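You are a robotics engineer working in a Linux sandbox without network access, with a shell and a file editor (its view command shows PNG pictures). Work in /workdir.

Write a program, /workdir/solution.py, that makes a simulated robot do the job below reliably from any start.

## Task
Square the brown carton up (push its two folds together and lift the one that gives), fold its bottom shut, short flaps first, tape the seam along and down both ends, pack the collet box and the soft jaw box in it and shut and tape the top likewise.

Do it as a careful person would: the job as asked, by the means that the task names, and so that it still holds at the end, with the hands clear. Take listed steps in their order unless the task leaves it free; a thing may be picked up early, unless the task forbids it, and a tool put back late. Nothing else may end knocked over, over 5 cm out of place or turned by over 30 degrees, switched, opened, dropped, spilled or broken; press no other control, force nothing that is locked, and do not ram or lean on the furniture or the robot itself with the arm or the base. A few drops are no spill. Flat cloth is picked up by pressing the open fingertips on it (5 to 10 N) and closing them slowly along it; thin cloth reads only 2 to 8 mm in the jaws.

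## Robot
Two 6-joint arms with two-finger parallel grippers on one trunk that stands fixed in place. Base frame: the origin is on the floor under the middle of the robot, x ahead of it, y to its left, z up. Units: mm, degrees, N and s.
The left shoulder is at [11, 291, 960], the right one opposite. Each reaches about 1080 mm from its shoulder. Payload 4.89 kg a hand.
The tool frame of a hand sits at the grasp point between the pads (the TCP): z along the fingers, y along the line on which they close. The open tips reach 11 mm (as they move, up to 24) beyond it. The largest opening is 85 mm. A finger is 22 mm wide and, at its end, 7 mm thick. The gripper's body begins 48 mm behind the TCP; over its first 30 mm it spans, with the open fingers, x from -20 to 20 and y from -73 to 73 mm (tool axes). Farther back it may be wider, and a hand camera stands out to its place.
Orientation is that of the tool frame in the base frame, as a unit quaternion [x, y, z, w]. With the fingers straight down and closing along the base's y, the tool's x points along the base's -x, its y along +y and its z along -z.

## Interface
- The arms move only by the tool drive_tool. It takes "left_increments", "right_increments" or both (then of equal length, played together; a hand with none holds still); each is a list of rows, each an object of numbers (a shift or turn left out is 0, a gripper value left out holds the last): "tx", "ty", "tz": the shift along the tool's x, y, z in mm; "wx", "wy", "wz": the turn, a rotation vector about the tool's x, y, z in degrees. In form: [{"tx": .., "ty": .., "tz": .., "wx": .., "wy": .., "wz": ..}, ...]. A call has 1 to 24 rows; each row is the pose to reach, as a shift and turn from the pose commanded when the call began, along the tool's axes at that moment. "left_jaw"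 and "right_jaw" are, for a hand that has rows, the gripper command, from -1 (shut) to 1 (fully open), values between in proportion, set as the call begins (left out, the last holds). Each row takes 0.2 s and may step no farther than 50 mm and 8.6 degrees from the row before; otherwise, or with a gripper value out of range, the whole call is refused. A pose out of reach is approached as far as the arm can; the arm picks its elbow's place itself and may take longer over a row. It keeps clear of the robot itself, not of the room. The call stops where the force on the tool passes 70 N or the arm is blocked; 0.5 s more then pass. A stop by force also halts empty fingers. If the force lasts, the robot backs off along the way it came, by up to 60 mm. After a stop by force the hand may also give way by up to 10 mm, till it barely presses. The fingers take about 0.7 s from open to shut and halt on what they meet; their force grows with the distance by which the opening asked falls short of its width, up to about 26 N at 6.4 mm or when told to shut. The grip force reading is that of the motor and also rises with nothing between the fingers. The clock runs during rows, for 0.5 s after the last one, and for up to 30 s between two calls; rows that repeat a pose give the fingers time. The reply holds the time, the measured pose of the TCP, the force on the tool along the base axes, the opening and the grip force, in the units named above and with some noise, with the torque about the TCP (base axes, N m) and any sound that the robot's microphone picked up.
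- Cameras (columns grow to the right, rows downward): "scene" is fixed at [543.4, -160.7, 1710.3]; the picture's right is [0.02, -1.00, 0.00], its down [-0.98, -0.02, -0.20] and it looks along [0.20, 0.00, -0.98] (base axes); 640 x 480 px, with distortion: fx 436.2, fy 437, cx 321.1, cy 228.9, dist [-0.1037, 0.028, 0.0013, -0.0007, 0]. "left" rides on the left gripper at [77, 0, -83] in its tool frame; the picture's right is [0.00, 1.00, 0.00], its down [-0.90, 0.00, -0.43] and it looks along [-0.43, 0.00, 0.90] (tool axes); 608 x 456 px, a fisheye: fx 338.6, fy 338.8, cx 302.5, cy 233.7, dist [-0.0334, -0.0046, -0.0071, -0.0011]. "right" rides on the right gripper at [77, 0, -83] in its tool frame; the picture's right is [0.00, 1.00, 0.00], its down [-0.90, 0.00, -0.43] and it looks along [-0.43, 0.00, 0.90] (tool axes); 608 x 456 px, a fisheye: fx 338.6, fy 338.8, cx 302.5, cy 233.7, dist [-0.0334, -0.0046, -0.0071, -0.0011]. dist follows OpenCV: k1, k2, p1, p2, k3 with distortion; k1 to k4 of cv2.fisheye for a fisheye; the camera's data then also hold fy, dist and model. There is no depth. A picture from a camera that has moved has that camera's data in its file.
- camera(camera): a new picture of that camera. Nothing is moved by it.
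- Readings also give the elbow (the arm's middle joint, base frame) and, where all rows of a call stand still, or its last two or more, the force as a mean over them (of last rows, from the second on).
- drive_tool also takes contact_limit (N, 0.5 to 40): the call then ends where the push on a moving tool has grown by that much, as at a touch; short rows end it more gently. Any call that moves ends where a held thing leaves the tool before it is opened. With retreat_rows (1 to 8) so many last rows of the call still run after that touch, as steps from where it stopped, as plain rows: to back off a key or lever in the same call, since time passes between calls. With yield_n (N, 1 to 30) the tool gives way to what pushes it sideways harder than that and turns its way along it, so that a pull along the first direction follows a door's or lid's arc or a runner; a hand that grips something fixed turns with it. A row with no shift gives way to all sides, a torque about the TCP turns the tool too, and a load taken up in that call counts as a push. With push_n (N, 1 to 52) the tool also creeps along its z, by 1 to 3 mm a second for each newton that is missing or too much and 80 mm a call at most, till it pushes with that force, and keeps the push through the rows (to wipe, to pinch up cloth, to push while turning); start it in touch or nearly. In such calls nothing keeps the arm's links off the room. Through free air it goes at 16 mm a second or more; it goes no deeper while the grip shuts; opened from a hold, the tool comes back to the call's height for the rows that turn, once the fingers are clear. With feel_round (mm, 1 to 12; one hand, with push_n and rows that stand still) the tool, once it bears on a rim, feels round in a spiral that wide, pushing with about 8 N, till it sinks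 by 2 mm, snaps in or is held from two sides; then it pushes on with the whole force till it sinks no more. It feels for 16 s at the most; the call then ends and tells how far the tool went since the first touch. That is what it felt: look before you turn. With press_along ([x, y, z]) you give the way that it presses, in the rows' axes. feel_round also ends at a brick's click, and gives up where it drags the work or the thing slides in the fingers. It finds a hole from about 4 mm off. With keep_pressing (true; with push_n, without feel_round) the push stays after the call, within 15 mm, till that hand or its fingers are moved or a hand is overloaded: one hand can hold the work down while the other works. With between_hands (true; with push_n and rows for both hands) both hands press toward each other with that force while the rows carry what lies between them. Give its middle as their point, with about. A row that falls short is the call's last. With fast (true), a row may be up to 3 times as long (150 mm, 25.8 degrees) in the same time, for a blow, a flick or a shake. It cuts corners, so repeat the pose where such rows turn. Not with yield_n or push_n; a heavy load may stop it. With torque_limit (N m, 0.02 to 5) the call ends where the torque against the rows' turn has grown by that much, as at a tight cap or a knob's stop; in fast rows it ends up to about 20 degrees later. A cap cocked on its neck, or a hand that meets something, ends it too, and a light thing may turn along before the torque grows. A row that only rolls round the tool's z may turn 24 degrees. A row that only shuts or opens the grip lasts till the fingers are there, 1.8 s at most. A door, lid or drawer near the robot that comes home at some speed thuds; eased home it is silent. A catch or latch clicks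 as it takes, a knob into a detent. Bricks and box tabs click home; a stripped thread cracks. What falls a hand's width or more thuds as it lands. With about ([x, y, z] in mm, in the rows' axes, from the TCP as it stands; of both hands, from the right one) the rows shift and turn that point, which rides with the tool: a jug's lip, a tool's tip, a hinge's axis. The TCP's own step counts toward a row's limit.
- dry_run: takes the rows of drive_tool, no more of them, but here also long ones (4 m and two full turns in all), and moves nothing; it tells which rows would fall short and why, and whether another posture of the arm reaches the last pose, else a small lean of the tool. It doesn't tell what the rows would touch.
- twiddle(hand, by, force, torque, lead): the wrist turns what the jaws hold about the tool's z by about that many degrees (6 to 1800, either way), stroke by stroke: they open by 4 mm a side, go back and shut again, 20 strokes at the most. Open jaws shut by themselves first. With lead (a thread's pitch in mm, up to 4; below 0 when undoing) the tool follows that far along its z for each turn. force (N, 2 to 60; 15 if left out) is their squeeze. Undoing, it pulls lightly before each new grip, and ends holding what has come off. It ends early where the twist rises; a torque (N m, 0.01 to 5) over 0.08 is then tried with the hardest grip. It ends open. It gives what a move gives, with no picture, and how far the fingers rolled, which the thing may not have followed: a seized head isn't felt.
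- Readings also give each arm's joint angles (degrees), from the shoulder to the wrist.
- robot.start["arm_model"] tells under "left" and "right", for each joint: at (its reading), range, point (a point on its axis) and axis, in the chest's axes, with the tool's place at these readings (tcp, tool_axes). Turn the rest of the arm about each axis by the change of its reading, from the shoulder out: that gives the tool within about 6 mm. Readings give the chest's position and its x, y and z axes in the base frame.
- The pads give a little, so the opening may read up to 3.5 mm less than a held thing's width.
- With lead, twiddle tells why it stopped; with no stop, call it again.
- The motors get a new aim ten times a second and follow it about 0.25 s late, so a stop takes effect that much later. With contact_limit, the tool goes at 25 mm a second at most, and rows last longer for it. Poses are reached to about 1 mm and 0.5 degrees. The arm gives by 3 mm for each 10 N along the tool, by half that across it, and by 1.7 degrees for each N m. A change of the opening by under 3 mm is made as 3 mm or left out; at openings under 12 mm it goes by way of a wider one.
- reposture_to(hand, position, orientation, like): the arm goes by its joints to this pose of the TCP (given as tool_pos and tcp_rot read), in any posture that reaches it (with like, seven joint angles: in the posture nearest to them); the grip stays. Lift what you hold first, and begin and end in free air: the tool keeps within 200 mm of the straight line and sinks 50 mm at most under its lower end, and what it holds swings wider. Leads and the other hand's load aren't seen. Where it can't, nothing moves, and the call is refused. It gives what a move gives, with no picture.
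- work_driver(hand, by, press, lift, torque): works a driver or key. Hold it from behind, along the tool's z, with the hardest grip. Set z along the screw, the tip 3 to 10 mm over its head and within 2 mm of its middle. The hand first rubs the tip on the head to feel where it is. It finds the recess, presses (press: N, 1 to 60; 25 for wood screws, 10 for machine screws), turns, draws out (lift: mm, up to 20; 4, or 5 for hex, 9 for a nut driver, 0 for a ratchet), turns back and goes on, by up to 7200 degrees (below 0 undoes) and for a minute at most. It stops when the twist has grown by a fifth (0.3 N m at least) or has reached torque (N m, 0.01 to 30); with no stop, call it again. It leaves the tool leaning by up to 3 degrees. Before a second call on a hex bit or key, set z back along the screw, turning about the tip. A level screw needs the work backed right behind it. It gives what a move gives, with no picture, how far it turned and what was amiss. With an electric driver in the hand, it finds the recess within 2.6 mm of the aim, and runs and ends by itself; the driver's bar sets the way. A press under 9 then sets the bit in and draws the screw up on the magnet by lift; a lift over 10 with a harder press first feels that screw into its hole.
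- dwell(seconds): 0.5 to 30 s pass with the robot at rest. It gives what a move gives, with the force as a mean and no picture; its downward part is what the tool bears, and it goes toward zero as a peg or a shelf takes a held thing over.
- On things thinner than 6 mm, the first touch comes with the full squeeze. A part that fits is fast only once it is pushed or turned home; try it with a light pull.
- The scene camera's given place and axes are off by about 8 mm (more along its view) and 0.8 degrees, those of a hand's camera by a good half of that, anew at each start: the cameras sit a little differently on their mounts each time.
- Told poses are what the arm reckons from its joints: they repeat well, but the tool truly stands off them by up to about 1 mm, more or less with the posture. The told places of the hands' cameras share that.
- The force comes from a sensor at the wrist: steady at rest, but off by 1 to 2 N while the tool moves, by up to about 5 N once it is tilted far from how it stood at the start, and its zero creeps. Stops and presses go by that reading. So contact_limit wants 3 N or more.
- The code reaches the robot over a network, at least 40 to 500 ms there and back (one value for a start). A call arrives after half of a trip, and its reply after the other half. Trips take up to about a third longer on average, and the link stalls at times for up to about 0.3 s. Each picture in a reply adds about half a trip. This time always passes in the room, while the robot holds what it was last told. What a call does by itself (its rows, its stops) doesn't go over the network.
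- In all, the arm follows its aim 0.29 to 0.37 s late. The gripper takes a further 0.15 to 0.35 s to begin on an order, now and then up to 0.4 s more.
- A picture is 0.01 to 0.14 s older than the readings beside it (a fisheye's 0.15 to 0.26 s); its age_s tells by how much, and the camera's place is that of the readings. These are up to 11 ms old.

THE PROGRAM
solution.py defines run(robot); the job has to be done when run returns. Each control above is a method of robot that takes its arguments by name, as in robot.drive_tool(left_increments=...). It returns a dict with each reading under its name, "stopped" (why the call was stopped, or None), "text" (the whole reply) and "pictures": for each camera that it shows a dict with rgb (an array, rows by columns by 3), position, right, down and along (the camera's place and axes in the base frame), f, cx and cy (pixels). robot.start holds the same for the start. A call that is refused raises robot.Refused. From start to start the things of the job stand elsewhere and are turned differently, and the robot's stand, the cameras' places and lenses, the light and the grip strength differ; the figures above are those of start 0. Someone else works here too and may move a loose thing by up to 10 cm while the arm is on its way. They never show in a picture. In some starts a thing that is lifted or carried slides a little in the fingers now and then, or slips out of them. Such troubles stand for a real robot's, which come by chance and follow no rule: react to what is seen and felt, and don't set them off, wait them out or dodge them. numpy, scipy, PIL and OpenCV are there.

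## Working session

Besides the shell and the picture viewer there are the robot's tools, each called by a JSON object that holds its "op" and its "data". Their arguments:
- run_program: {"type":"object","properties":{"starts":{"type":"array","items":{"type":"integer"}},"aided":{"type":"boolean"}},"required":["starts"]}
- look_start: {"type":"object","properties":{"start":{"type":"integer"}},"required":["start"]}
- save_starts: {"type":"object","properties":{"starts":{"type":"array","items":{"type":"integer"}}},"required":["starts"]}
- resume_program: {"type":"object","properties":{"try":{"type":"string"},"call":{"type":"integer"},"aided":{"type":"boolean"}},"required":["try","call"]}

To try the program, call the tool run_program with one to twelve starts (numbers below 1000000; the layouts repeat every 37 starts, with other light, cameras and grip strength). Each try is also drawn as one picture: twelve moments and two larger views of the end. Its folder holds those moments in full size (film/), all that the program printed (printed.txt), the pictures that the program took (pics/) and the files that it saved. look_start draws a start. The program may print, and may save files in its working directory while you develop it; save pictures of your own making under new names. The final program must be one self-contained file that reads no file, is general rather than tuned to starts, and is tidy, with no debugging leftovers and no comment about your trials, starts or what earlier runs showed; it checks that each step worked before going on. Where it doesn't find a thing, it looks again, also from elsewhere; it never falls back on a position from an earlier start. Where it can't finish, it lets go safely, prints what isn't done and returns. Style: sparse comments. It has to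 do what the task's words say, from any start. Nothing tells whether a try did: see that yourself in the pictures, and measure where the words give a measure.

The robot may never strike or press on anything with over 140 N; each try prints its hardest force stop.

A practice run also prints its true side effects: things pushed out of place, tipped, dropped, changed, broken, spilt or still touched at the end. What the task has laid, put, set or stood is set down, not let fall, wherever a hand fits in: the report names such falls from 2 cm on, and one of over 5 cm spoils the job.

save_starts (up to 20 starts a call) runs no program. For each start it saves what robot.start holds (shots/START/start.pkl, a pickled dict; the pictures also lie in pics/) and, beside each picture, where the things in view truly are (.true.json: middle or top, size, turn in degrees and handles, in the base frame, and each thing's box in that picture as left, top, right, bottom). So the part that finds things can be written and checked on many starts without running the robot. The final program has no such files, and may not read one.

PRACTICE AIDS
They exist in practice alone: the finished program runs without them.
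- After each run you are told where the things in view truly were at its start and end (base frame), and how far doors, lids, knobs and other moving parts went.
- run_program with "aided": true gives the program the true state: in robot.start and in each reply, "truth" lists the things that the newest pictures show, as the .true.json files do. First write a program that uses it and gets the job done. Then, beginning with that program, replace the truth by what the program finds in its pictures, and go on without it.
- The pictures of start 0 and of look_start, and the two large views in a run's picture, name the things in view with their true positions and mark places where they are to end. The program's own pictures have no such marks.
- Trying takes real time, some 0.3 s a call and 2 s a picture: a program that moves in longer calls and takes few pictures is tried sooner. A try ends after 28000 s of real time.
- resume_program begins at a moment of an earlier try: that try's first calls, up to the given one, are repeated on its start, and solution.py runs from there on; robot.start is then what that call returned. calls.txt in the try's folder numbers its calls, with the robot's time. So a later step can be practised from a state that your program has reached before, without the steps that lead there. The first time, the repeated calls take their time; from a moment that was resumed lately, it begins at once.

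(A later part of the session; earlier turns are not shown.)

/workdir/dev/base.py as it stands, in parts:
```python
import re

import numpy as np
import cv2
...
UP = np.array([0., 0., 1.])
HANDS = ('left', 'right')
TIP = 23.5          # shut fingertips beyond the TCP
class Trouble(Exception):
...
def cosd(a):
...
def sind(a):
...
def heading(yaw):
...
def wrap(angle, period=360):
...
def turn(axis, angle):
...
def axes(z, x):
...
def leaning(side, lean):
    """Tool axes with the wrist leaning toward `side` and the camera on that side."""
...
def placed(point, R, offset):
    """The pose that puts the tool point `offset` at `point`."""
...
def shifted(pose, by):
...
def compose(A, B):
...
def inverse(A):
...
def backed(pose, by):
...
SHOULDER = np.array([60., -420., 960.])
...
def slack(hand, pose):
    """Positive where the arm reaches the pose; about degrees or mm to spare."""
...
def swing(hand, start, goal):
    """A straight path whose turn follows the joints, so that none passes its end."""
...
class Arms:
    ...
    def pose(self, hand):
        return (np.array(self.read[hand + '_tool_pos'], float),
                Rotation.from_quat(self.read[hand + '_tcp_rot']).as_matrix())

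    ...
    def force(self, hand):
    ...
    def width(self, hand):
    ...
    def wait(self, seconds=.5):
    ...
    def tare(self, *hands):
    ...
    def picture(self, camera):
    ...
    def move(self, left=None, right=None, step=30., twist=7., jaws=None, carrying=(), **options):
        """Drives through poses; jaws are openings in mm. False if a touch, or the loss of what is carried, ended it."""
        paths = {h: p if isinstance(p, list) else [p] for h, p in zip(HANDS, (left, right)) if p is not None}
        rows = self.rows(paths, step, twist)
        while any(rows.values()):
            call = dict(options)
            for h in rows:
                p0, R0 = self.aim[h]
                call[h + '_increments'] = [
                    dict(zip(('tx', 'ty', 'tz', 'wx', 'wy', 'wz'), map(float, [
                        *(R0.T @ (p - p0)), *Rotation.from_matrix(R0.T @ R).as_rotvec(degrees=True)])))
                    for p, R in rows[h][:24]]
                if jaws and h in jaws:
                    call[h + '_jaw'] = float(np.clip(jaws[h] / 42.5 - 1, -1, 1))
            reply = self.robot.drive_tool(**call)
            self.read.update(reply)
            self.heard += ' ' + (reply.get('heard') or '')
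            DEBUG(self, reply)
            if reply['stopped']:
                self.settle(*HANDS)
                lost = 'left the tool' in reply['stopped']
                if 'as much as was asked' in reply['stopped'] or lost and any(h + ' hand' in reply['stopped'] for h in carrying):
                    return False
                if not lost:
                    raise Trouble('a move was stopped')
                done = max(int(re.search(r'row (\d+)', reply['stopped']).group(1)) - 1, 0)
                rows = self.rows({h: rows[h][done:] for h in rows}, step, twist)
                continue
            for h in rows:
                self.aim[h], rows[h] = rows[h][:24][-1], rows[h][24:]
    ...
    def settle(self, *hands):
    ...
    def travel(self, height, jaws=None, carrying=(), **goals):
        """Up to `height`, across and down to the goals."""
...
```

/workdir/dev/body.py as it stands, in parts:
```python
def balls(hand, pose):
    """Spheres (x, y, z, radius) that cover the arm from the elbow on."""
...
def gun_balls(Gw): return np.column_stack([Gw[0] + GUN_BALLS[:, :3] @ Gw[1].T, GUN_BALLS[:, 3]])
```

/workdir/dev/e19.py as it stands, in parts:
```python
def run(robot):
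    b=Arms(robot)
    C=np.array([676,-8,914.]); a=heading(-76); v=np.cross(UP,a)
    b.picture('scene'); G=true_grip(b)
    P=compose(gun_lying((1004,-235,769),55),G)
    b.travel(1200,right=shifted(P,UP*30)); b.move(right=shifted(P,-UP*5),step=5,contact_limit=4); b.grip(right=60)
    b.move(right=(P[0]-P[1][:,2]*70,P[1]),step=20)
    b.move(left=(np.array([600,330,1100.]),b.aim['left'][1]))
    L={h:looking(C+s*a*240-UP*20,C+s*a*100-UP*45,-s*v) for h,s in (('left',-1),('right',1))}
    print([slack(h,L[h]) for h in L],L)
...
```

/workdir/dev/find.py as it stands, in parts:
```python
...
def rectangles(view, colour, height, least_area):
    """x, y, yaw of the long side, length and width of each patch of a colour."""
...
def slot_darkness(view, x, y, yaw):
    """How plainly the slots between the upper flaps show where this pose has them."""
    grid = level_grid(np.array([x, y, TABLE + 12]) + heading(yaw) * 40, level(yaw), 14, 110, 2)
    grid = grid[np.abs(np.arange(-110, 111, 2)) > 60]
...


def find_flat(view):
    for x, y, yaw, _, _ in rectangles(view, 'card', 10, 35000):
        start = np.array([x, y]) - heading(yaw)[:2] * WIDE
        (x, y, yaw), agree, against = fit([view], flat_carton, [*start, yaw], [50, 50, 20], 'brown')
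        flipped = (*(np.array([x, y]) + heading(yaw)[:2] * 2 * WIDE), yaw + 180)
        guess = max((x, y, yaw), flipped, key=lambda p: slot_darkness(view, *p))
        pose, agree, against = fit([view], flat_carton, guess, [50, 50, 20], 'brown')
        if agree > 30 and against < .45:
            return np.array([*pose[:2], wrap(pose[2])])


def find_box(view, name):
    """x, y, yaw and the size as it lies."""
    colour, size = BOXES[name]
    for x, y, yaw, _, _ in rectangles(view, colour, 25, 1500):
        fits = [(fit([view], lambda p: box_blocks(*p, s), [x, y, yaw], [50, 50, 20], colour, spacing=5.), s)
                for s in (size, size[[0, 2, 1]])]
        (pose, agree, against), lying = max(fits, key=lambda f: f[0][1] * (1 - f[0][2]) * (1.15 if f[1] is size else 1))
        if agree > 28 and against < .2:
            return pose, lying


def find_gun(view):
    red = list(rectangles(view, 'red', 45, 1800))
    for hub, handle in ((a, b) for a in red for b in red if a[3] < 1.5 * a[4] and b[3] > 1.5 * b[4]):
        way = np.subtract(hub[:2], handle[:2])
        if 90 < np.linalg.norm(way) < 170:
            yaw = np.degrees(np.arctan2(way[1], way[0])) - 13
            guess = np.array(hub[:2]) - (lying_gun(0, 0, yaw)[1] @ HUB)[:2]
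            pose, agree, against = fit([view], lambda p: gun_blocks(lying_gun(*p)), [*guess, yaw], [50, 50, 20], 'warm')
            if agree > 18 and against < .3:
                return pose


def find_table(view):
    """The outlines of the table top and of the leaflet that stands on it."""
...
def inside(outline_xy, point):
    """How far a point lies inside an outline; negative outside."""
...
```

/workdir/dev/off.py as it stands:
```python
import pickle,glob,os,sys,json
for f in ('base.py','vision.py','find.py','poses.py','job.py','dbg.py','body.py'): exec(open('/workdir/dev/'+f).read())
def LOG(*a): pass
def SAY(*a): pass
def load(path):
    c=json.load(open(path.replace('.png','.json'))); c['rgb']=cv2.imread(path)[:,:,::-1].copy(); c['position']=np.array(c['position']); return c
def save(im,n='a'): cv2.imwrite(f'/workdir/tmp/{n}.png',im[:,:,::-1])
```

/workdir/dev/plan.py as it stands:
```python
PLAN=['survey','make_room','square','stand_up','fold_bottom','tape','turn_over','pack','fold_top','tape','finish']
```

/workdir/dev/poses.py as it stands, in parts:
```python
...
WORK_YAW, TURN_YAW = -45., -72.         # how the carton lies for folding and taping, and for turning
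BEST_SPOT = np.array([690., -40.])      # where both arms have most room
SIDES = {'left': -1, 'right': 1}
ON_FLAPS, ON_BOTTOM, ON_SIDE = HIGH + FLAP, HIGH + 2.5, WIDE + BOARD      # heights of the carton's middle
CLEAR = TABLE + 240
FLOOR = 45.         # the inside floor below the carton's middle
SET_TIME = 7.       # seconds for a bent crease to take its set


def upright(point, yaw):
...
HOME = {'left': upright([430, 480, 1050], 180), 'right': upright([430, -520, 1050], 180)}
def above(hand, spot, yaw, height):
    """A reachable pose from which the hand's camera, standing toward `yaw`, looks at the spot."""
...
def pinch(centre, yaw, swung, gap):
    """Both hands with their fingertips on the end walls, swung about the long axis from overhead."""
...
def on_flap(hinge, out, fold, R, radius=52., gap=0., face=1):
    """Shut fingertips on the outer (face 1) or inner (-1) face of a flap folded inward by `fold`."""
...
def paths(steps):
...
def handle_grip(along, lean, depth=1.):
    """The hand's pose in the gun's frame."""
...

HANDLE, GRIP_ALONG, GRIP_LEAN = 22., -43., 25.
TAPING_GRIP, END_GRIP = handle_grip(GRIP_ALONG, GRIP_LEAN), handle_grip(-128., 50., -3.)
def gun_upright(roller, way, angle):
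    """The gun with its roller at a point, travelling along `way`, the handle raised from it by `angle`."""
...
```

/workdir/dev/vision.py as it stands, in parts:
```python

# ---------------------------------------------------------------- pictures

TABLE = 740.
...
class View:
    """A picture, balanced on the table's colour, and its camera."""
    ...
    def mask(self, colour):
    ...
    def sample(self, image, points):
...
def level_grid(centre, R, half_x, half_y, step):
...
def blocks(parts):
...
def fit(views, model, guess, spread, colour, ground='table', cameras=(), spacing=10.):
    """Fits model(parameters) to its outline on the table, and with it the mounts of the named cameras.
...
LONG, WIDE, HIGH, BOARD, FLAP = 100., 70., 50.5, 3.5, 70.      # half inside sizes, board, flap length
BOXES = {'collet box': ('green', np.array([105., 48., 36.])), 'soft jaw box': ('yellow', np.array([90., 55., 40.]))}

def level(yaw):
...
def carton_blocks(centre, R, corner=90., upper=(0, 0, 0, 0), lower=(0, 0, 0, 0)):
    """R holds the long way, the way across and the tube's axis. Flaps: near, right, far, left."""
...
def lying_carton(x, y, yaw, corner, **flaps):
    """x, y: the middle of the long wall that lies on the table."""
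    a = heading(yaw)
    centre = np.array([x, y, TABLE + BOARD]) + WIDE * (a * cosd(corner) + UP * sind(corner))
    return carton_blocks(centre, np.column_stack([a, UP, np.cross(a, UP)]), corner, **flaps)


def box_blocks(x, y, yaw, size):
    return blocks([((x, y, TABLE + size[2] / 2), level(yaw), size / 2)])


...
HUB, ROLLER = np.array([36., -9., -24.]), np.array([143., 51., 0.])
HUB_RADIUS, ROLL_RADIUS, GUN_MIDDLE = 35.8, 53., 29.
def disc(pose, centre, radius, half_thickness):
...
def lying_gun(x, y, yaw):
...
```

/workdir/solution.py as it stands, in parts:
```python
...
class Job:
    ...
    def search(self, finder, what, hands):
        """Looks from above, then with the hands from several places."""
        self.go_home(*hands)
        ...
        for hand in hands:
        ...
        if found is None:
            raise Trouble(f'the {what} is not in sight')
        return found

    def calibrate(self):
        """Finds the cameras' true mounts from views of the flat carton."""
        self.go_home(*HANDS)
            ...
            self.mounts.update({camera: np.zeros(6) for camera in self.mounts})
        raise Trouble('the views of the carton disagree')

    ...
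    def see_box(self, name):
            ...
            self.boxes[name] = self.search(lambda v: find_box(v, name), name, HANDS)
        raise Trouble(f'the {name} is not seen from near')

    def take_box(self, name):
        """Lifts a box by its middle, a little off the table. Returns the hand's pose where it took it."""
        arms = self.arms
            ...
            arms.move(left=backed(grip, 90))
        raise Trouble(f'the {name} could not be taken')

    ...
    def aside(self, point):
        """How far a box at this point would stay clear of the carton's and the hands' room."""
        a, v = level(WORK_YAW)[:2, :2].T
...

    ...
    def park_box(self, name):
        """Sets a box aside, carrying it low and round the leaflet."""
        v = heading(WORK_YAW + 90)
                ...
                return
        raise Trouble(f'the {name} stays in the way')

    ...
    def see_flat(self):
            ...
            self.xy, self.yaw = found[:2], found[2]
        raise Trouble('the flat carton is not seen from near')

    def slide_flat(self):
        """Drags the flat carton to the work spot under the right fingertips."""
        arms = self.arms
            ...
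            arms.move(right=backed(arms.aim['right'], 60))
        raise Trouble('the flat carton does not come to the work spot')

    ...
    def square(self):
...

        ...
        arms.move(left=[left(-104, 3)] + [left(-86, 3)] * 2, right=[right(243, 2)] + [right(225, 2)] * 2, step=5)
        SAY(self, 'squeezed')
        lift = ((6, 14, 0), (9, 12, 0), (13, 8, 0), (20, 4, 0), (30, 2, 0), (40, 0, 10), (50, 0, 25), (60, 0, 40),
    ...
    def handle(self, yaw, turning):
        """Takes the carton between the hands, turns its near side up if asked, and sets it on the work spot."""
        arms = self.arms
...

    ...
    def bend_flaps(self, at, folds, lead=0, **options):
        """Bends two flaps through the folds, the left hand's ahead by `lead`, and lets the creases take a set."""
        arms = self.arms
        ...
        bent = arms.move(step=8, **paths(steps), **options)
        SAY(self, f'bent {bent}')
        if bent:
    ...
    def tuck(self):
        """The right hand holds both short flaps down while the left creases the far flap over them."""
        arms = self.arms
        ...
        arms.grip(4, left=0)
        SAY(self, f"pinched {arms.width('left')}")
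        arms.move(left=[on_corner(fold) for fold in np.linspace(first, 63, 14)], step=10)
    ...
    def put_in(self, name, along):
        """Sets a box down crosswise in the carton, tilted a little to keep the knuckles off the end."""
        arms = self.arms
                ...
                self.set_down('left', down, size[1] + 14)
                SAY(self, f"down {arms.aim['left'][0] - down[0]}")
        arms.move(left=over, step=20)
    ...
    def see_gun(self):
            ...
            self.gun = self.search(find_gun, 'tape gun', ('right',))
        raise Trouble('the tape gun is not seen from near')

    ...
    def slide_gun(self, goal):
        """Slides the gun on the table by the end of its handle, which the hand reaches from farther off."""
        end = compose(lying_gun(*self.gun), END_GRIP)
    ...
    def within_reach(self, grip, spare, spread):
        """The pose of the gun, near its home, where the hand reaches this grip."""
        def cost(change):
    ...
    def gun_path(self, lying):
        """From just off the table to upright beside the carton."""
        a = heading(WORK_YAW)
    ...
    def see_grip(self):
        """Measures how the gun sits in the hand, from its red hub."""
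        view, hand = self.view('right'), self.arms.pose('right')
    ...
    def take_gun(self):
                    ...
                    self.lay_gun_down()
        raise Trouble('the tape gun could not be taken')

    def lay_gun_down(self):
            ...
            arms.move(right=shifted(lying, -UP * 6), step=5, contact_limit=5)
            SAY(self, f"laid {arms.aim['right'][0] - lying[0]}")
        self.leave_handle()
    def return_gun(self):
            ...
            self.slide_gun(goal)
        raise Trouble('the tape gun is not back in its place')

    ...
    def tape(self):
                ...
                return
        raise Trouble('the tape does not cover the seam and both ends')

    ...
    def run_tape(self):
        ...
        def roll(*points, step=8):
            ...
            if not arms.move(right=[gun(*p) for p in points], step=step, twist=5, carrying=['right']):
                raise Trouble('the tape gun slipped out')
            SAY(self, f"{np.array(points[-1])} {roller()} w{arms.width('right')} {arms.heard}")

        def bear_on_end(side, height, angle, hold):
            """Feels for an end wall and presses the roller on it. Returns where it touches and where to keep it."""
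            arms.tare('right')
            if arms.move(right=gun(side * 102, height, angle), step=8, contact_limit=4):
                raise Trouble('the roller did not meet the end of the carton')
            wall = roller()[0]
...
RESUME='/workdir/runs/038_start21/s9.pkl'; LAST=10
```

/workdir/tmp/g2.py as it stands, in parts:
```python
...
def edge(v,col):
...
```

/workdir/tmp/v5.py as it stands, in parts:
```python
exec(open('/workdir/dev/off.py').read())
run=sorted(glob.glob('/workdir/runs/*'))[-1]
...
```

{"op": "resume_program", "data": {"try": "038_start21", "call": 362, "aided": true}}

```text
start 21: the program ran to its end; ended at 970 s after 69 calls; force stops 0; side effects: none; picture: runs/042_start21/film.png
truly, at the start (base frame, mm): brown carton middle [736.0, -145.0, 742.0], turned -18.0 degrees; collet box middle [632.0, 62.0, 758.0], turned 97.0 degrees; brown carton inside top [723.0, -188.0, 813.0], turned -18.0 degrees; soft jaw box middle [789.0, 63.0, 760.0], turned 143.0 degrees; brown carton left top flap middle [733.0, -58.0, 748.0], turned to 0.0 degrees (shut 90.0, open 0.0); brown carton left bottom flap middle [683.0, -215.0, 748.0], turned to 0.0 degrees (shut 90.0, open 0.0); brown carton front top flap middle [763.0, -63.0, 742.0], turned to 0.0 degrees (shut 90.0, open 0.0); brown carton front bottom flap middle [710.0, -228.0, 742.0], turned to 0.0 degrees (shut 90.0, open 0.0); brown carton left wall middle [708.0, -136.0, 748.0], turned to 2.0 degrees (shut 90.0, open 0.0); leaflet middle [1026.0, 110.0, 873.0], turned -34.0 degrees; brown carton back bottom flap middle [843.0, -270.0, 751.0], turned to 0.0 degrees (shut 90.0, open 0.0); brown carton back top flap middle [896.0, -106.0, 751.0], turned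 to 0.0 degrees (shut 90.0, open 0.0); brown carton back wall middle [870.0, -188.0, 751.0], turned to 178.0 degrees (shut 90.0, open 0.0)
truly, at the end (base frame, mm): brown carton middle [724.0, -6.0, 792.0], turned -45.0 degrees; brown carton right top flap middle [721.0, -107.0, 839.0], turned to 89.9 degrees (shut 90.0, open 0.0); brown carton left top flap middle [629.0, -11.0, 839.0], turned to 89.9 degrees (shut 90.0, open 0.0); brown carton right wall middle [747.0, -131.0, 792.0], turned to 87.6 degrees (shut 90.0, open 0.0); brown carton left wall middle [603.0, 13.0, 792.0], turned to 87.6 degrees (shut 90.0, open 0.0); brown carton back top flap middle [651.0, -87.0, 843.0], turned to 90.1 degrees (shut 90.0, open 0.0); brown carton front top flap middle [698.0, -32.0, 843.0], turned to 90.2 degrees (shut 90.0, open 0.0); brown carton back wall middle [626.0, -112.0, 792.0], turned to 92.4 degrees (shut 90.0, open 0.0); red tape gun middle [1074.0, -347.0, 769.0], turned 87.0 degrees; leaflet middle [1027.0, 114.0, 873.0], turned -35.0 degrees
truly, parts that move: brown carton left top flap turns from 90 (shut) to 0 (open) degrees: 0 at the start, 0 to 90 on the way, 89.9 at the end; brown carton left bottom flap turns from 90 (shut) to 0 (open) degrees: 0 at the start, 0 to 0 on the way, 0 at the end; brown carton front top flap turns from 90 (shut) to 0 (open) degrees: 0 at the start, 0 to 90.3 on the way, 90.2 at the end; brown carton front bottom flap turns from 90 (shut) to 0 (open) degrees: 0 at the start, 0 to 90 on the way, 90 at the end; brown carton left wall turns from 90 (shut) to 0 (open) degrees: 2 at the start, 2 to 87.7 on the way, 87.6 at the end; brown carton back bottom flap turns from 90 (shut) to 0 (open) degrees: 0 at the start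, 0 to 0 on the way, 0 at the end; brown carton back top flap turns from 90 (shut) to 0 (open) degrees: 0 at the start, 0 to 90.3 on the way, 90.1 at the end; brown carton back wall turns from 90 (shut) to 0 (open) degrees: 178 at the start, 92.3 to 178 on the way, 92.4 at the end
.0, -387.0, 769.0] 29.0 
grip t879 [-43.5  26.    1.1   2.6] 34 0.0 {'yaw': 134.0, 'tilt': 91} 
carton t882 [674.1 -59.1 -45.   94.5  50.2  90.1  50.6  89.4] 112 0.03 | true [672.5 -57. ] btf=50 ftf=51 lw=88 c=[721, -4, 792] y=-45 t=90
  [135 -46 135] [135.   -0.9 -46.2] w22.1   t891 L [ 1.   0.3 10.1] R [-2.3 -4.9  1.9] btf=86 ftf=86 lw=88 c=[721, -4, 792] y=-45 t=90
  wall 111.9 3.5 [112.1  -1.4 -48.3]   rip  t895 L [-1.8  0.1 10.9] R [ 4.6  0.5 -0.2] lw=88 c=[721, -4, 792] y=-45 t=90
  [108.4 -12.  135. ] [111.9  -0.5 -14.2] w22.1  rip t897 L [-1.3  0.1 10.4] R [ 3.5  0.4 -1.7] lw=88 c=[721, -4, 792] y=-45 t=90
  [45  7 66] [48.4 -0.6 11. ] w22.1  rip rip, rip t906 L [-1.3  0.4 10.5] R [0.7 1.1 5.7] lw=88 c=[721, -4, 792] y=-45 t=90
  STOP t 907.8 stopped in row 3 (left hand): the held thing left the tool; the commanded pose is now the 
  [-100.1    7.    45. ] [-97.3  -0.7  10.2] w22.1  rip, rip, rip, rip rip t923 L [-1.3 -1.6  8.3] R [-0.6  1.3  3.3] lw=88 c=[721, -4, 792] y=-45 t=90
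  [-128.1   -7.    24. ] [-128.2   -0.2   -7.8] w22.1   t927 L [-1.6 -1.7  8.4] R [-0.8  1.3 -2.8] lw=88 c=[721, -4, 792] y=-45 t=90
grip t927 [-44.   25.3   0.9   1.5] 32 0.0 {'yaw': -45.0, 'tilt': 90} 
  wall -117.7 3.5 [-117.1    0.2   -9. ]   rip  t931 L [ 2.3 -0.6  9.7] R [-3.8 -1.   0.1] lw=88 c=[722, -4, 792] y=-45 t=90
  wall -117.7 4.7 [-117.1    0.5   -9.5]   rip   t932 L [ 2.8 -0.2  9.4] R [-5.2 -0.6  0.1] lw=88 c=[722, -4, 792] y=-45 t=90
  [-124.7  -22.    24. ] [-124.5    0.9  -21.5] w22.1   t934 L [ 2.4 -0.4  9.8] R [-0.1 -0.4  0.2] lw=88 c=[722, -4, 792] y=-45 t=90
  wall -117.4 3.5 [-117.3    0.6  -22.2]   rip  t937 L [ 2.3 -0.9  8.7] R [-5.8 -1.1  0.6] lw=88 c=[722, -4, 792] y=-45 t=90
  [-113.9  -49.    24. ] [-117.3   -0.4  -48.2] w22.1  rip t938 L [ 2.2 -0.9  8.5] R [-6.4  0.   2. ] lw=88 c=[722, -4, 792] y=-45 t=90
  MSG t 942.1 heard snap
  [-117.9  -45.    56. ] [-121.1   -0.4  -45.3] w22.1  snap t942 L [ 1.7 -0.7  8.6] R [-2.8  0.8 -1.6] lw=88 c=[722, -4, 792] y=-45 t=90
  [220  45 128] [221.1  -0.2  45.9] w22.1   t949 L [-0.  -0.1 -0.5] R [ 0.5 -0.2  1.9] lw=88 c=[724, -6, 792] y=-45 t=90
  STOP t 954.2 stopped in row 24 (right hand): the held thing left the tool; the commanded pose is now th
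  MSG t 954.2 heard thud
carton t970 [675.7 -58.  -45.4  92.2  90.   90.   88.   89.9] 95 0.18 | true [675. -59.] lw=88 c=[724, -6, 792] y=-45 t=90
taped t970 [31.3 31.4 31.7 30.7 29.3 26.3 26.9 28.7 35.7 35.9 35.8 36.  35.8 23.5 24.7 27.4] 
== end call 431
```

```bash
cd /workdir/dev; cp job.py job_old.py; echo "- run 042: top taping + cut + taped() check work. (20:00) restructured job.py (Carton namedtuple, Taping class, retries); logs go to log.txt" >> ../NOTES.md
python3 - <<'E'
s=open('vision.py').read()
s=s.replace('''    """x, y: the middle of the long wall that lies on the table."""
    a = heading(yaw)
    centre = np.array([x, y, TABLE + BOARD]) + WIDE * (a * cosd(corner) + UP * sind(corner))
''','''    """On a long wall, with the `upper` flaps on the near side."""
    a = heading(yaw)
    centre = np.array([x, y, TABLE + BOARD + WIDE * sind(corner)])
''')
s=s.replace('''def box_blocks(''','''class Carton(NamedTuple):
    xy: np.ndarray
    yaw: float
    turns: int = 0      # quarter turns since it lay flat
    corner: float = 2.
    upper: tuple = (0, 0, 0, 0)
    lower: tuple = (0, 0, 0, 0)

    @property
    def centre(self):
        return np.array([*self.xy, TABLE + (ON_SIDE, ON_FLAPS, ON_SIDE, ON_BOTTOM)[self.turns]])

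    @property
    def top(self):
        return self.centre[2] + (HIGH + FLAP * max(cosd(self.upper).max(), 0) if self.turns % 2 else ON_SIDE)

    @property
    def ways(self):
        """Along it to the right, and across it away from the robot."""
        return heading(self.yaw), heading(self.yaw + 90)

    def turned(self):
        swapped = self._replace(upper=self.lower, lower=self.upper) if self.turns % 2 else self
        return swapped._replace(turns=self.turns + 1)

    def shape(self, p):
        if self.turns % 2:
            return carton_blocks(np.array([*p[:2], self.centre[2]]), level(p[2]), p[3], p[4:], self.lower)
        return lying_carton(*p[:4], upper=p[4:], lower=self.lower)

    def fitted(self, views, spacing=10.):
        p, agree, against = fit(views, self.shape, [*self.xy, self.yaw, self.corner, *self.upper],
                                [40, 40, 15, 8, 12, 12, 12, 12], 'brown', spacing=spacing)
        return self._replace(xy=p[:2], yaw=p[2], corner=p[3], upper=tuple(p[4:])), agree, against


def box_blocks(''')
s=s.replace("BOXES = {'collet","ON_FLAPS, ON_BOTTOM, ON_SIDE = HIGH + FLAP, HIGH + 2.5, WIDE + BOARD      # heights of the carton's middle\nFLOOR = 45.     # the inside floor below the carton's middle\nBOXES = {'collet")
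open('vision.py','w').write(s)
s=open('poses.py').read()
s=s.replace("ON_FLAPS, ON_BOTTOM, ON_SIDE = HIGH + FLAP, HIGH + 2.5, WIDE + BOARD      # heights of the carton's middle\n","")
s=s.replace("FLOOR = 45.         # the inside floor below the carton's middle\n","")
open('poses.py','w').write(s)
s=open('base.py').read()
s=s.replace("import re\n","import re\nfrom typing import NamedTuple\n")
s+='''
    def come_down(self, height, jaws, **goals):
        """Travels to above the goals and lowers the hands gently."""
        self.travel(height, jaws, **{h: shifted(goal, UP * max(0., height - goal[0][2])) for h, goal in goals.items()})
        if not self.move(step=5, contact_limit=8, **goals):
            raise Trouble('a hand met something on its way down')
        self.tare(*goals)
'''
open('base.py','w').write(s)
s=open('find.py').read()
s=s.replace('''heading(yaw) * 40, level(yaw), 14''','''heading(yaw) * (40 - WIDE), level(yaw), 14''')
i=s.index('def find_flat(view):'); j=s.index('def find_box(')
s=s[:i]+'''def find_flat(view):
    for x, y, yaw, _, _ in rectangles(view, 'card', 10, 35000):
        (x, y, yaw), agree, against = fit([view], flat_carton, [x, y, yaw], [50, 50, 20], 'brown')
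        guess = max((x, y, yaw), (x, y, yaw + 180), key=lambda p: slot_darkness(view, *p))
        pose, agree, against = fit([view], flat_carton, guess, [50, 50, 20], 'brown')
        if agree > 30 and against < .45:
            return Carton(pose[:2], wrap(pose[2]))


def find_opened(view):
    """Roughly where the opened carton stands."""
    return next((np.array(r[:2]) for r in rectangles(view, 'brown', 90, 20000)), None)


def box_inside(view, name, carton):
    """The stretch that a box takes up along the carton's floor, if it shows there."""
    colour, size = BOXES[name]
    grid = level_grid(carton.centre + UP * (size[2] - FLOOR), level(carton.yaw), LONG, WIDE, 2)
    seen = view.sample(view.mask(colour), grid) > .5
    if seen.sum() * 4 > .4 * size[1] * size[2]:
        return np.percentile(np.nonzero(seen)[1], [1, 99]) * 2 - LONG


def tape_shows(view, carton):
    """Whether the tape shows along this hand's half of the seam and down its end."""
    out, across = carton.ways[0] * SIDES[view.name], heading(carton.yaw + carton.corner)
    points = carton.centre + UP * ON_BOTTOM + np.array(
        [out * s for s in range(10, 91, 20)] + [out * (LONG + BOARD) - UP * s for s in (13, 30, 50)])
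    saturation = view.sample(view.hsv[..., 1], points[:, None] + np.arange(-56, 57, 2)[:, None] * across)
    beside = np.median(np.hstack([saturation[:, :11], saturation[:, -11:]]), axis=1)
    LOG(None, 'taped', (np.median(saturation[:, 20:-20], axis=1) - beside) * 100)
    return (np.median(saturation[:, 20:-20], axis=1) > beside + .1).all()


'''+s[j:]
open('find.py','w').write(s)
E
cat > job.py <<'E'


# ---------------------------------------------------------------- one pass of the tape gun

class Taping:
    """Gun poses are the roller's place along and above the middle of the seam, and the handle's angle."""

    def __init__(self, job):
        self.job, self.arms = job, job.arms
        self.a, self.v = job.carton.ways
        self.top = job.carton.centre + UP * ON_BOTTOM
        self.angle = READY_ANGLE

    def gun(self, along, height, angle):
        return compose(gun_upright(self.top + self.a * along + UP * height, -self.a, angle), self.job.gun_grip)

    def roller(self):
        gun = compose(self.arms.pose('right'), inverse(self.job.gun_grip))
        return np.array([self.a, self.v, UP]) @ (gun[0] + gun[1] @ ROLLER - self.top)

    def move(self, *points, step=8, **options):
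        self.angle = points[-1][2]
        done = self.arms.move(right=[self.gun(*p) for p in points], step=step, twist=5, carrying=['right'], **options)
        SAY(self.job, f"{np.array(points[-1])} {self.roller()} w{self.arms.width('right')} {self.arms.heard[-30:]}")
        if not self.job.holds_gun():
            raise Trouble('the tape gun slipped out')
        return done

    def bear_on_end(self, side, height, angle, hold):
        """Feels for an end wall and presses the roller on it. Returns where it touches and where to keep it."""
        self.arms.tare('right')
        if self.move((side * 102, height, angle), contact_limit=4):
            raise Trouble('the roller did not meet the end of the carton')
        wall = self.roller()[0]
        for depth in (3.5, 4.7, 6):
            self.move((wall - side * depth, height, angle), left=hold, step=3)
            if side * self.arms.force('right') @ self.a > 4:
                break
        return wall, wall - side * depth

    def up_right_end(self):
        hold = placed(self.top - self.a * 65 - UP * 4, leaning(-self.a, 25), [11, 0, 18])
        self.arms.come_down(self.top[2] + 90, {'left': 62}, left=shifted(hold, UP * 55))
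        self.arms.move(left=hold, step=6)
        self.move((135, -46, 135), step=20)
        wall, x = self.bear_on_end(1, -46, 135, hold)
        self.move((x, -12, 135))
        self.move((wall - 1.5, -5.5, 110), (wall - 1.5, 2, 90), (wall - 4.5, 6.5, 75), (wall - 10.5, 8, 68),
                  (82, 7, 66), (45, 7, 66))
        return wall - LONG - 15

    def along_seam(self, middle):
        """The left hand makes way and holds the carton at its far edge. Returns its pose there."""
        arms, a = self.arms, self.a
        hold = placed(self.top - a * 40 + self.v * 58 - UP * 5, leaning(self.v, 40), [11, 0, TIP])
        lifted = shifted(arms.aim['left'], UP * 30)
        off, over = shifted(lifted, UP * 20 - a * 30), shifted(hold, UP * 45 - a * 30)
        arms.move(left=[lifted, off] + swing('left', off, over) + [shifted(hold, UP * 30)], jaws={'left': 0})
        self.job.see_grip()
        self.move((45, 7, 66), left=hold)
        self.move((0, 7, 62), (-50, 7, 55), (middle - 97, 7, 45))
        self.move((middle - 113, 9, 40), (middle - 125, 2, 32), (middle - 125, -7, 24))
        return hold

    def down_left_end(self, hold):
        self.job.see_grip()
        wall, _ = self.bear_on_end(-1, -7, 24, hold)
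        self.move((wall - 7, -7, 24), (wall - 7, -22, 24))      # the roller would catch on the wall's upper edge
        wall, x = self.bear_on_end(-1, -22, 24, hold)
        self.move((x, -49, 24))
        self.arms.heard = ''
        for angle, gap in ((56, .5), (60, -1), (63, -2)):       # tips the blade onto the wall
            if 'snap' not in self.arms.heard:
                self.move((wall - gap, -45, 44), (wall - gap, -45, angle))

    def leave(self):
        self.arms.settle('left')
        self.arms.move(left=shifted(self.arms.aim['left'], UP * 35), step=10)
        if self.job.holds_gun():
            x, _, height = self.roller()
            x += 30 * np.sign(x) * (height < 0)
            angle = np.clip(self.angle, 50, READY_ANGLE)
            over = [(0, 45, 75)] if x < 0 else []
            self.move((x, height, self.angle), (x, 45, angle), *over, (220, 45, READY_ANGLE), step=35)

    def run(self):
        try:
            self.down_left_end(self.along_seam(self.up_right_end()))
        finally:
            self.leave()


# ---------------------------------------------------------------- the job

class Job:
    def __init__(self, robot):
        self.arms = Arms(robot)
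        self.mounts = {camera: np.zeros(6) for camera in ('scene',) + HANDS}
        self.carton = self.table = self.leaflet = self.spot = None
        self.boxes, self.packed = {}, {}
        self.gun = self.gun_home = self.gun_grip = None

    # ------------------------------------------------------------ looking

    def view(self, camera):
        return View(camera, self.arms.picture(camera), self.mounts)

    def view_from(self, hand, pose, height=CLEAR - 30):
        self.arms.travel(height, jaws={hand: 85}, **{hand: pose})
        self.arms.wait()
        return self.view(hand)

    def go_home(self, *hands):
        away = [h for h in hands if np.linalg.norm(self.arms.aim[h][0] - HOME[h][0]) > 10]
        if away:
            self.arms.travel(CLEAR + 60, jaws={h: 85 for h in away}, **{h: HOME[h] for h in away})

    def search(self, finder, what, hands=HANDS):
        """Looks from above, then with the hands from several places."""
        self.go_home(*hands)
        found = finder(self.view('scene'))
        for hand in hands:
            spots = ((950, -400), (900, -150), (700, -250)) if hand == 'right' else ((600, 250), (550, 0), (750, 50))
            for spot in spots:
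                if found is None:
                    self.go_home(*(h for h in hands if h != hand))
                    found = finder(self.view_from(hand, above(hand, spot, 200, 330)))
        if found is None:
            raise Trouble(f'the {what} is not in sight')
        return found

    def calibrate(self):
        """Finds the cameras' true mounts from views of the flat carton."""
        self.mounts.update({camera: np.zeros(6) for camera in self.mounts})
        guess = self.search(find_flat, 'carton')
        views = []
        for hand, yaws in (('left', (135, 225, 315)), ('right', (225, 135, 45))):
            views += [self.view_from(hand, above(hand, guess.xy, yaw, 190)) for yaw in yaws]
            self.go_home(hand)
        views.append(self.view('scene'))
        pose, agree, against = fit(views, flat_carton, [*guess.xy, guess.yaw], [50, 50, 20], 'brown', cameras=tuple(self.mounts))
        LOG(self, 'calibrate', pose, agree, against)
        if agree < 300 or against > .06:
            raise Trouble('the views of the carton disagree')
        self.carton = Carton(pose[:2], pose[2])
        return views[-1]

    def survey(self):
        scene = self.calibrate()
        self.table, self.leaflet = find_table(scene) or self.search(find_table, 'table')
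        for name in BOXES:
            self.boxes[name] = find_box(scene, name) or self.search(lambda view: find_box(view, name), name)
        self.gun = find_gun(scene)
        if self.gun is None:
            self.gun = self.search(find_gun, 'tape gun')
        self.spot = self.work_spot()
        LOG(self, 'survey', self.spot, self.gun)

    def from_leaflet(self, point):
        return 1e3 if self.leaflet is None else -inside(self.leaflet, point)

    def work_spot(self):
        a, v = level(WORK_YAW)[:2, :2].T
        gun = np.array([compose(lying_gun(*self.gun), (np.array([x, y, 0.]), np.eye(3)))[0][:2]
                        for x, y in ((-150, 8), (-80, 8), (0, -50), (38, -64), (76, -50), (141, 40))])

        def cost(p):
            beside = (gun - p)[np.abs((gun - p) @ v) < 140] @ a
            lacks = (135 - inside(self.table, p), 245 - self.from_leaflet(p), 300 - beside.min(initial=1e3),
                     np.linalg.norm(p + a * 150 - SHOULDER[:2]) - 800)
            return np.linalg.norm(p - BEST_SPOT) + np.maximum(lacks, 0) @ [12, 6, 6, 3]
        return min((BEST_SPOT + a * i + v * j for i in range(-160, 61, 10) for j in range(-200, 101, 5)), key=cost)

    def end_views(self, hands, over):
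        poses = {}
        for h in hands:
            out = SIDES[h] * self.carton.ways[0]
            options = [(np.array([*self.carton.xy, over]) + out * (175 - 5 * k), leaning(out, 12 - k)) for k in range(13)]
            poses[h] = next((pose for pose in options if slack(h, pose) > 6), options[-1])
        self.arms.travel(over, jaws={h: 85 for h in hands}, **poses)
        self.arms.wait()
        return [self.view(h) for h in hands]

    def see_carton(self, hands=HANDS, others=()):
        """Fits the opened carton, as it should be or as one of the `others`, to views of its ends."""
        def best(fits):
            return max(fits, key=lambda f: f[1] * (1 - 1.5 * f[2]))

        guesses = [self.carton, *others]
        for attempt in range(4):
            views = self.end_views(hands, max(g.top for g in guesses) + 45)
            carton, agree, against = best(g.fitted(views) for g in guesses)
            if agree < 30 * len(views) or against > .2:
                LOG(self, 'poor', carton.xy, carton.yaw, agree, against)
                near = best(guesses[0]._replace(xy=self.carton.xy + [i, j]).fitted(views, 20.)
                            for i in range(-80, 81, 40) for j in range(-80, 81, 40))[0]
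                carton, agree, against = best([(carton, agree, against)] + [g._replace(xy=near.xy, yaw=near.yaw).fitted(views) for g in guesses])
            LOG(self, 'carton', carton.turns, np.array([*carton.xy, carton.yaw, carton.corner, *carton.upper]), agree, against)
            if agree >= 30 * len(views) and against <= .3:
                moved, self.carton = np.linalg.norm(carton.xy - self.carton.xy), carton
                if moved < 60:
                    return views
            elif attempt:
                self.carton = self.carton._replace(xy=self.search(find_opened, 'carton', hands))
            guesses = [g._replace(xy=self.carton.xy, yaw=self.carton.yaw) for g in guesses]
        raise Trouble('the carton is not as it should be')

    # ------------------------------------------------------------ the boxes

    def see_box(self, name):
        for attempt in range(3):
            found = find_box(self.view_from('left', above('left', self.boxes[name][0], 225 - 45 * attempt, 170), self.passing()), name)
            LOG(self, name, found, truth(self.arms).get(name, {}).get('centre'))
            if found:
                self.boxes[name] = found
                return
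            self.boxes[name] = self.search(lambda view: find_box(view, name), name)
        raise Trouble(f'the {name} is not seen from near')

    def passing(self):
        """A height at which the empty hands pass over the carton."""
        return max(self.carton.top + 60, CLEAR - 30)

    def take_box(self, name):
        """Lifts a box by its middle, a little off the table. Returns the hand's pose where it took it."""
        arms = self.arms
        for _ in range(4):
            self.see_box(name)
            (x, y, yaw), size = self.boxes[name]
            grips = [upright(np.array([x, y, TABLE + size[2] - 3]) - heading(way) * 8, way) for way in (yaw, yaw + 180)]
            grip = max(grips, key=lambda g: min(slack('left', g), 25) + min(self.from_leaflet(g[0] + g[1][:, 0] * 100), 50))
            arms.travel(TABLE + 110, jaws={'left': size[1] + 16}, left=backed(grip, 40))
            if arms.move(left=grip, step=10, contact_limit=6):
                arms.grip(5, left=0)
                arms.move(left=backed(grip, 48), step=15)
                SAY(self, f"took {arms.width('left')}")
                if abs(arms.width('left') - size[1] + 1.5) < 5:
                    return grip
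                self.set_down(grip, 85)
            arms.move(left=backed(grip, 90))
        raise Trouble(f'the {name} could not be taken')

    def set_down(self, pose, opening):
        """Lowers what the left hand holds till it bears, and lets go."""
        self.arms.move(left=shifted(pose, -UP * 8), step=4, contact_limit=4)
        self.arms.grip(4, left=opening)

    def aside(self, point):
        """How far a box at this point would stay clear of the carton's and the hands' room."""
        a, v = level(WORK_YAW)[:2, :2].T
        d = point - self.spot
        start, goal = self.carton.xy, self.spot + a * WIDE
        swept = min(np.linalg.norm(point - start - (goal - start) * s) for s in np.linspace(0, 1, 8))
        return min(np.linalg.norm(d) - 260, max(-385 - d @ a, abs(d @ v) - 135), swept - 265)

    def parking_spot(self, name):
        a, v = level(WORK_YAW)[:2, :2].T
        other = next(pose[:2] for n, (pose, _) in self.boxes.items() if n != name)

        def cost(p):
            lacks = (70 - inside(self.table, p), 70 - inside(self.table, p + v * 100), 115 - self.from_leaflet(p),
                     125 - np.linalg.norm(p - other), 15 - self.aside(p), 10 - slack('left', upright([*p, TABLE + 40], 180)))
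            return np.linalg.norm(p - self.boxes[name][0][:2]) + np.maximum(lacks, 0) @ [40, 10, 20, 20, 15, 40]
        return min((self.spot + a * i + v * j for i in range(-520, -150, 15) for j in range(-150, 400, 15)), key=cost)

    def park_box(self, name):
        """Sets a box aside, carrying it low and round the leaflet."""
        arms, v = self.arms, heading(WORK_YAW + 90)
        spot = self.parking_spot(name)
        for _ in range(4):
            grip = self.take_box(name)
            size = self.boxes[name][1]
            down = upright([*(spot + v[:2] * 8), grip[0][2]], WORK_YAW - 90)
            front = 1e4 if self.leaflet is None else (self.leaflet[:, 0] @ v[:2]).min() - 140
            via = [shifted(pose, v * min(front - pose[0] @ v, 0) + UP * 48) for pose in (grip, down)]
            if arms.move(left=via[:1] + swing('left', *via) + [backed(down, 48), backed(down, 12)],
                         step=35, twist=8, carrying=['left']):
                self.set_down(down, size[1] + 16)
            self.boxes[name] = np.array([*arms.aim['left'][0][:2], WORK_YAW - 90]), size
            arms.move(left=backed(arms.aim['left'], 70))
            self.see_box(name)
            LOG(self, 'parked', name, self.boxes[name][0], spot)
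            if self.aside(self.boxes[name][0][:2]) > min(self.aside(spot) - 15, 0):
                return
        raise Trouble(f'the {name} stays in the way')

    def make_room(self):
        self.go_home('right')
        for name in sorted(BOXES, key=lambda n: -self.aside(self.boxes[n][0][:2])):
            if self.aside(self.boxes[name][0][:2]) < 0:
                self.park_box(name)

    # ------------------------------------------------------------ squaring

    def see_flat(self):
        for attempt in range(3):
            found = find_flat(self.view_from('right', above('right', self.carton.xy, 225 - 45 * attempt, 230)))
            self.carton = found or self.search(find_flat, 'carton')
            if found:
                return
        raise Trouble('the flat carton is not seen from near')

    def slide_flat(self):
        """Drags the flat carton to the work spot under the right fingertips."""
        arms = self.arms
        self.go_home('left')
        for _ in range(5):
            self.see_flat()
            start, yaw = self.carton[:2]
            goal, spin = self.spot + heading(WORK_YAW)[:2] * WIDE, np.clip(wrap(WORK_YAW - yaw), -90, 90)
            LOG(self, 'flat', start, yaw)
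            if np.linalg.norm(start - goal) < 15 and abs(spin) < 5:
                return
            way = min((yaw + 90, yaw + 270), key=lambda w: abs(wrap(w + spin / 2 - 190)))
            arms.travel(TABLE + 110, jaws={'right': 85}, right=upright([*start, TABLE + 40], way))
            arms.move(right=upright([*start, TABLE + 12], way), step=4, contact_limit=4)
            z = arms.aim['right'][0][2] - 3
            if z > TABLE + 14:
                arms.move(right=[upright([*(start + (goal - start) * s), z], way + spin * t)
                                 for s, t in ((0, 0), (.7, .2), (1, .6), (1, 1))], step=15, twist=4)
                self.carton = Carton(goal, yaw + spin)
            SAY(self, f'dragged {z}')
            arms.move(right=backed(arms.aim['right'], 60))
        raise Trouble('the flat carton does not come to the work spot')

    def lift_fold(self):
        """Pushes the two folds together and lifts the right one past the square, since it springs back."""
        arms, corner, a = self.arms, self.carton.corner, self.carton.ways[0]
        foot = np.array([*self.carton.xy, TABLE]) - a * WIDE * cosd(corner)

        def left(s, h=3., lean=0.):
            return placed(foot + a * s + UP * (h + 22 * sind(lean)), leaning(-a, lean), [-11, 0, TIP])

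        def right(s, h):
            return placed(foot + a * s + UP * h, leaning(a, 0), [-11, 0, TIP])

        def at(angle, squeeze=0.):
            radius = np.interp(angle, (45, 73), (140, 126))
            return {'left': left(squeeze - LONG, 3, np.interp(angle, (30, 40, 70), (0, 10, 50))),
                    'right': right(99 + radius * cosd(angle) - squeeze, max(radius * sind(angle) - 8 * max(cosd(angle), 0), 2))}

        first = corner if corner > 8 else 0
        beside = at(first, -12)
        arms.come_down(TABLE + 60 + 2 * WIDE * sind(corner), {h: 0 for h in HANDS}, **beside)
        if not first:
            arms.move(step=5, **paths([at(0, -4), at(0, 14), at(0, 14)]))
            SAY(self, 'squeezed')
            if min(SIDES[h] * arms.force(h) @ a for h in HANDS) < 10:
                arms.move(step=8, **beside)
                return False
        lift = ((6, 14), (9, 12), (13, 8), (20, 4), (30, 2), *((angle, 0) for angle in (40, 50, 60, 70, 80, 90, 105, 120, 125)))
        arms.move(step=7, **paths([at(angle, squeeze) for angle, squeeze in lift if angle > first]))
        SAY(self, 'lifted')
        arms.wait(SET_TIME)
        arms.move(right=[at(angle)['right'] for angle in (110, 95, 85)], step=12)
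        arms.move(left=[left(-130, 3, 50), left(-200, 30, 50)], right=[right(140, 130), right(160, 190)], step=12)
        self.carton = self.carton._replace(xy=foot[:2], corner=87.)
        return True

    def square(self):
        for _ in range(4):
            if self.carton.corner < 8:
                self.slide_flat()
            if self.lift_fold():
                xy, a = self.carton.xy, self.carton.ways[0][:2]
                self.see_carton(others=[self.carton._replace(xy=xy + a * WIDE * cosd(c), corner=c) for c in (2, 25, 45, 65)])
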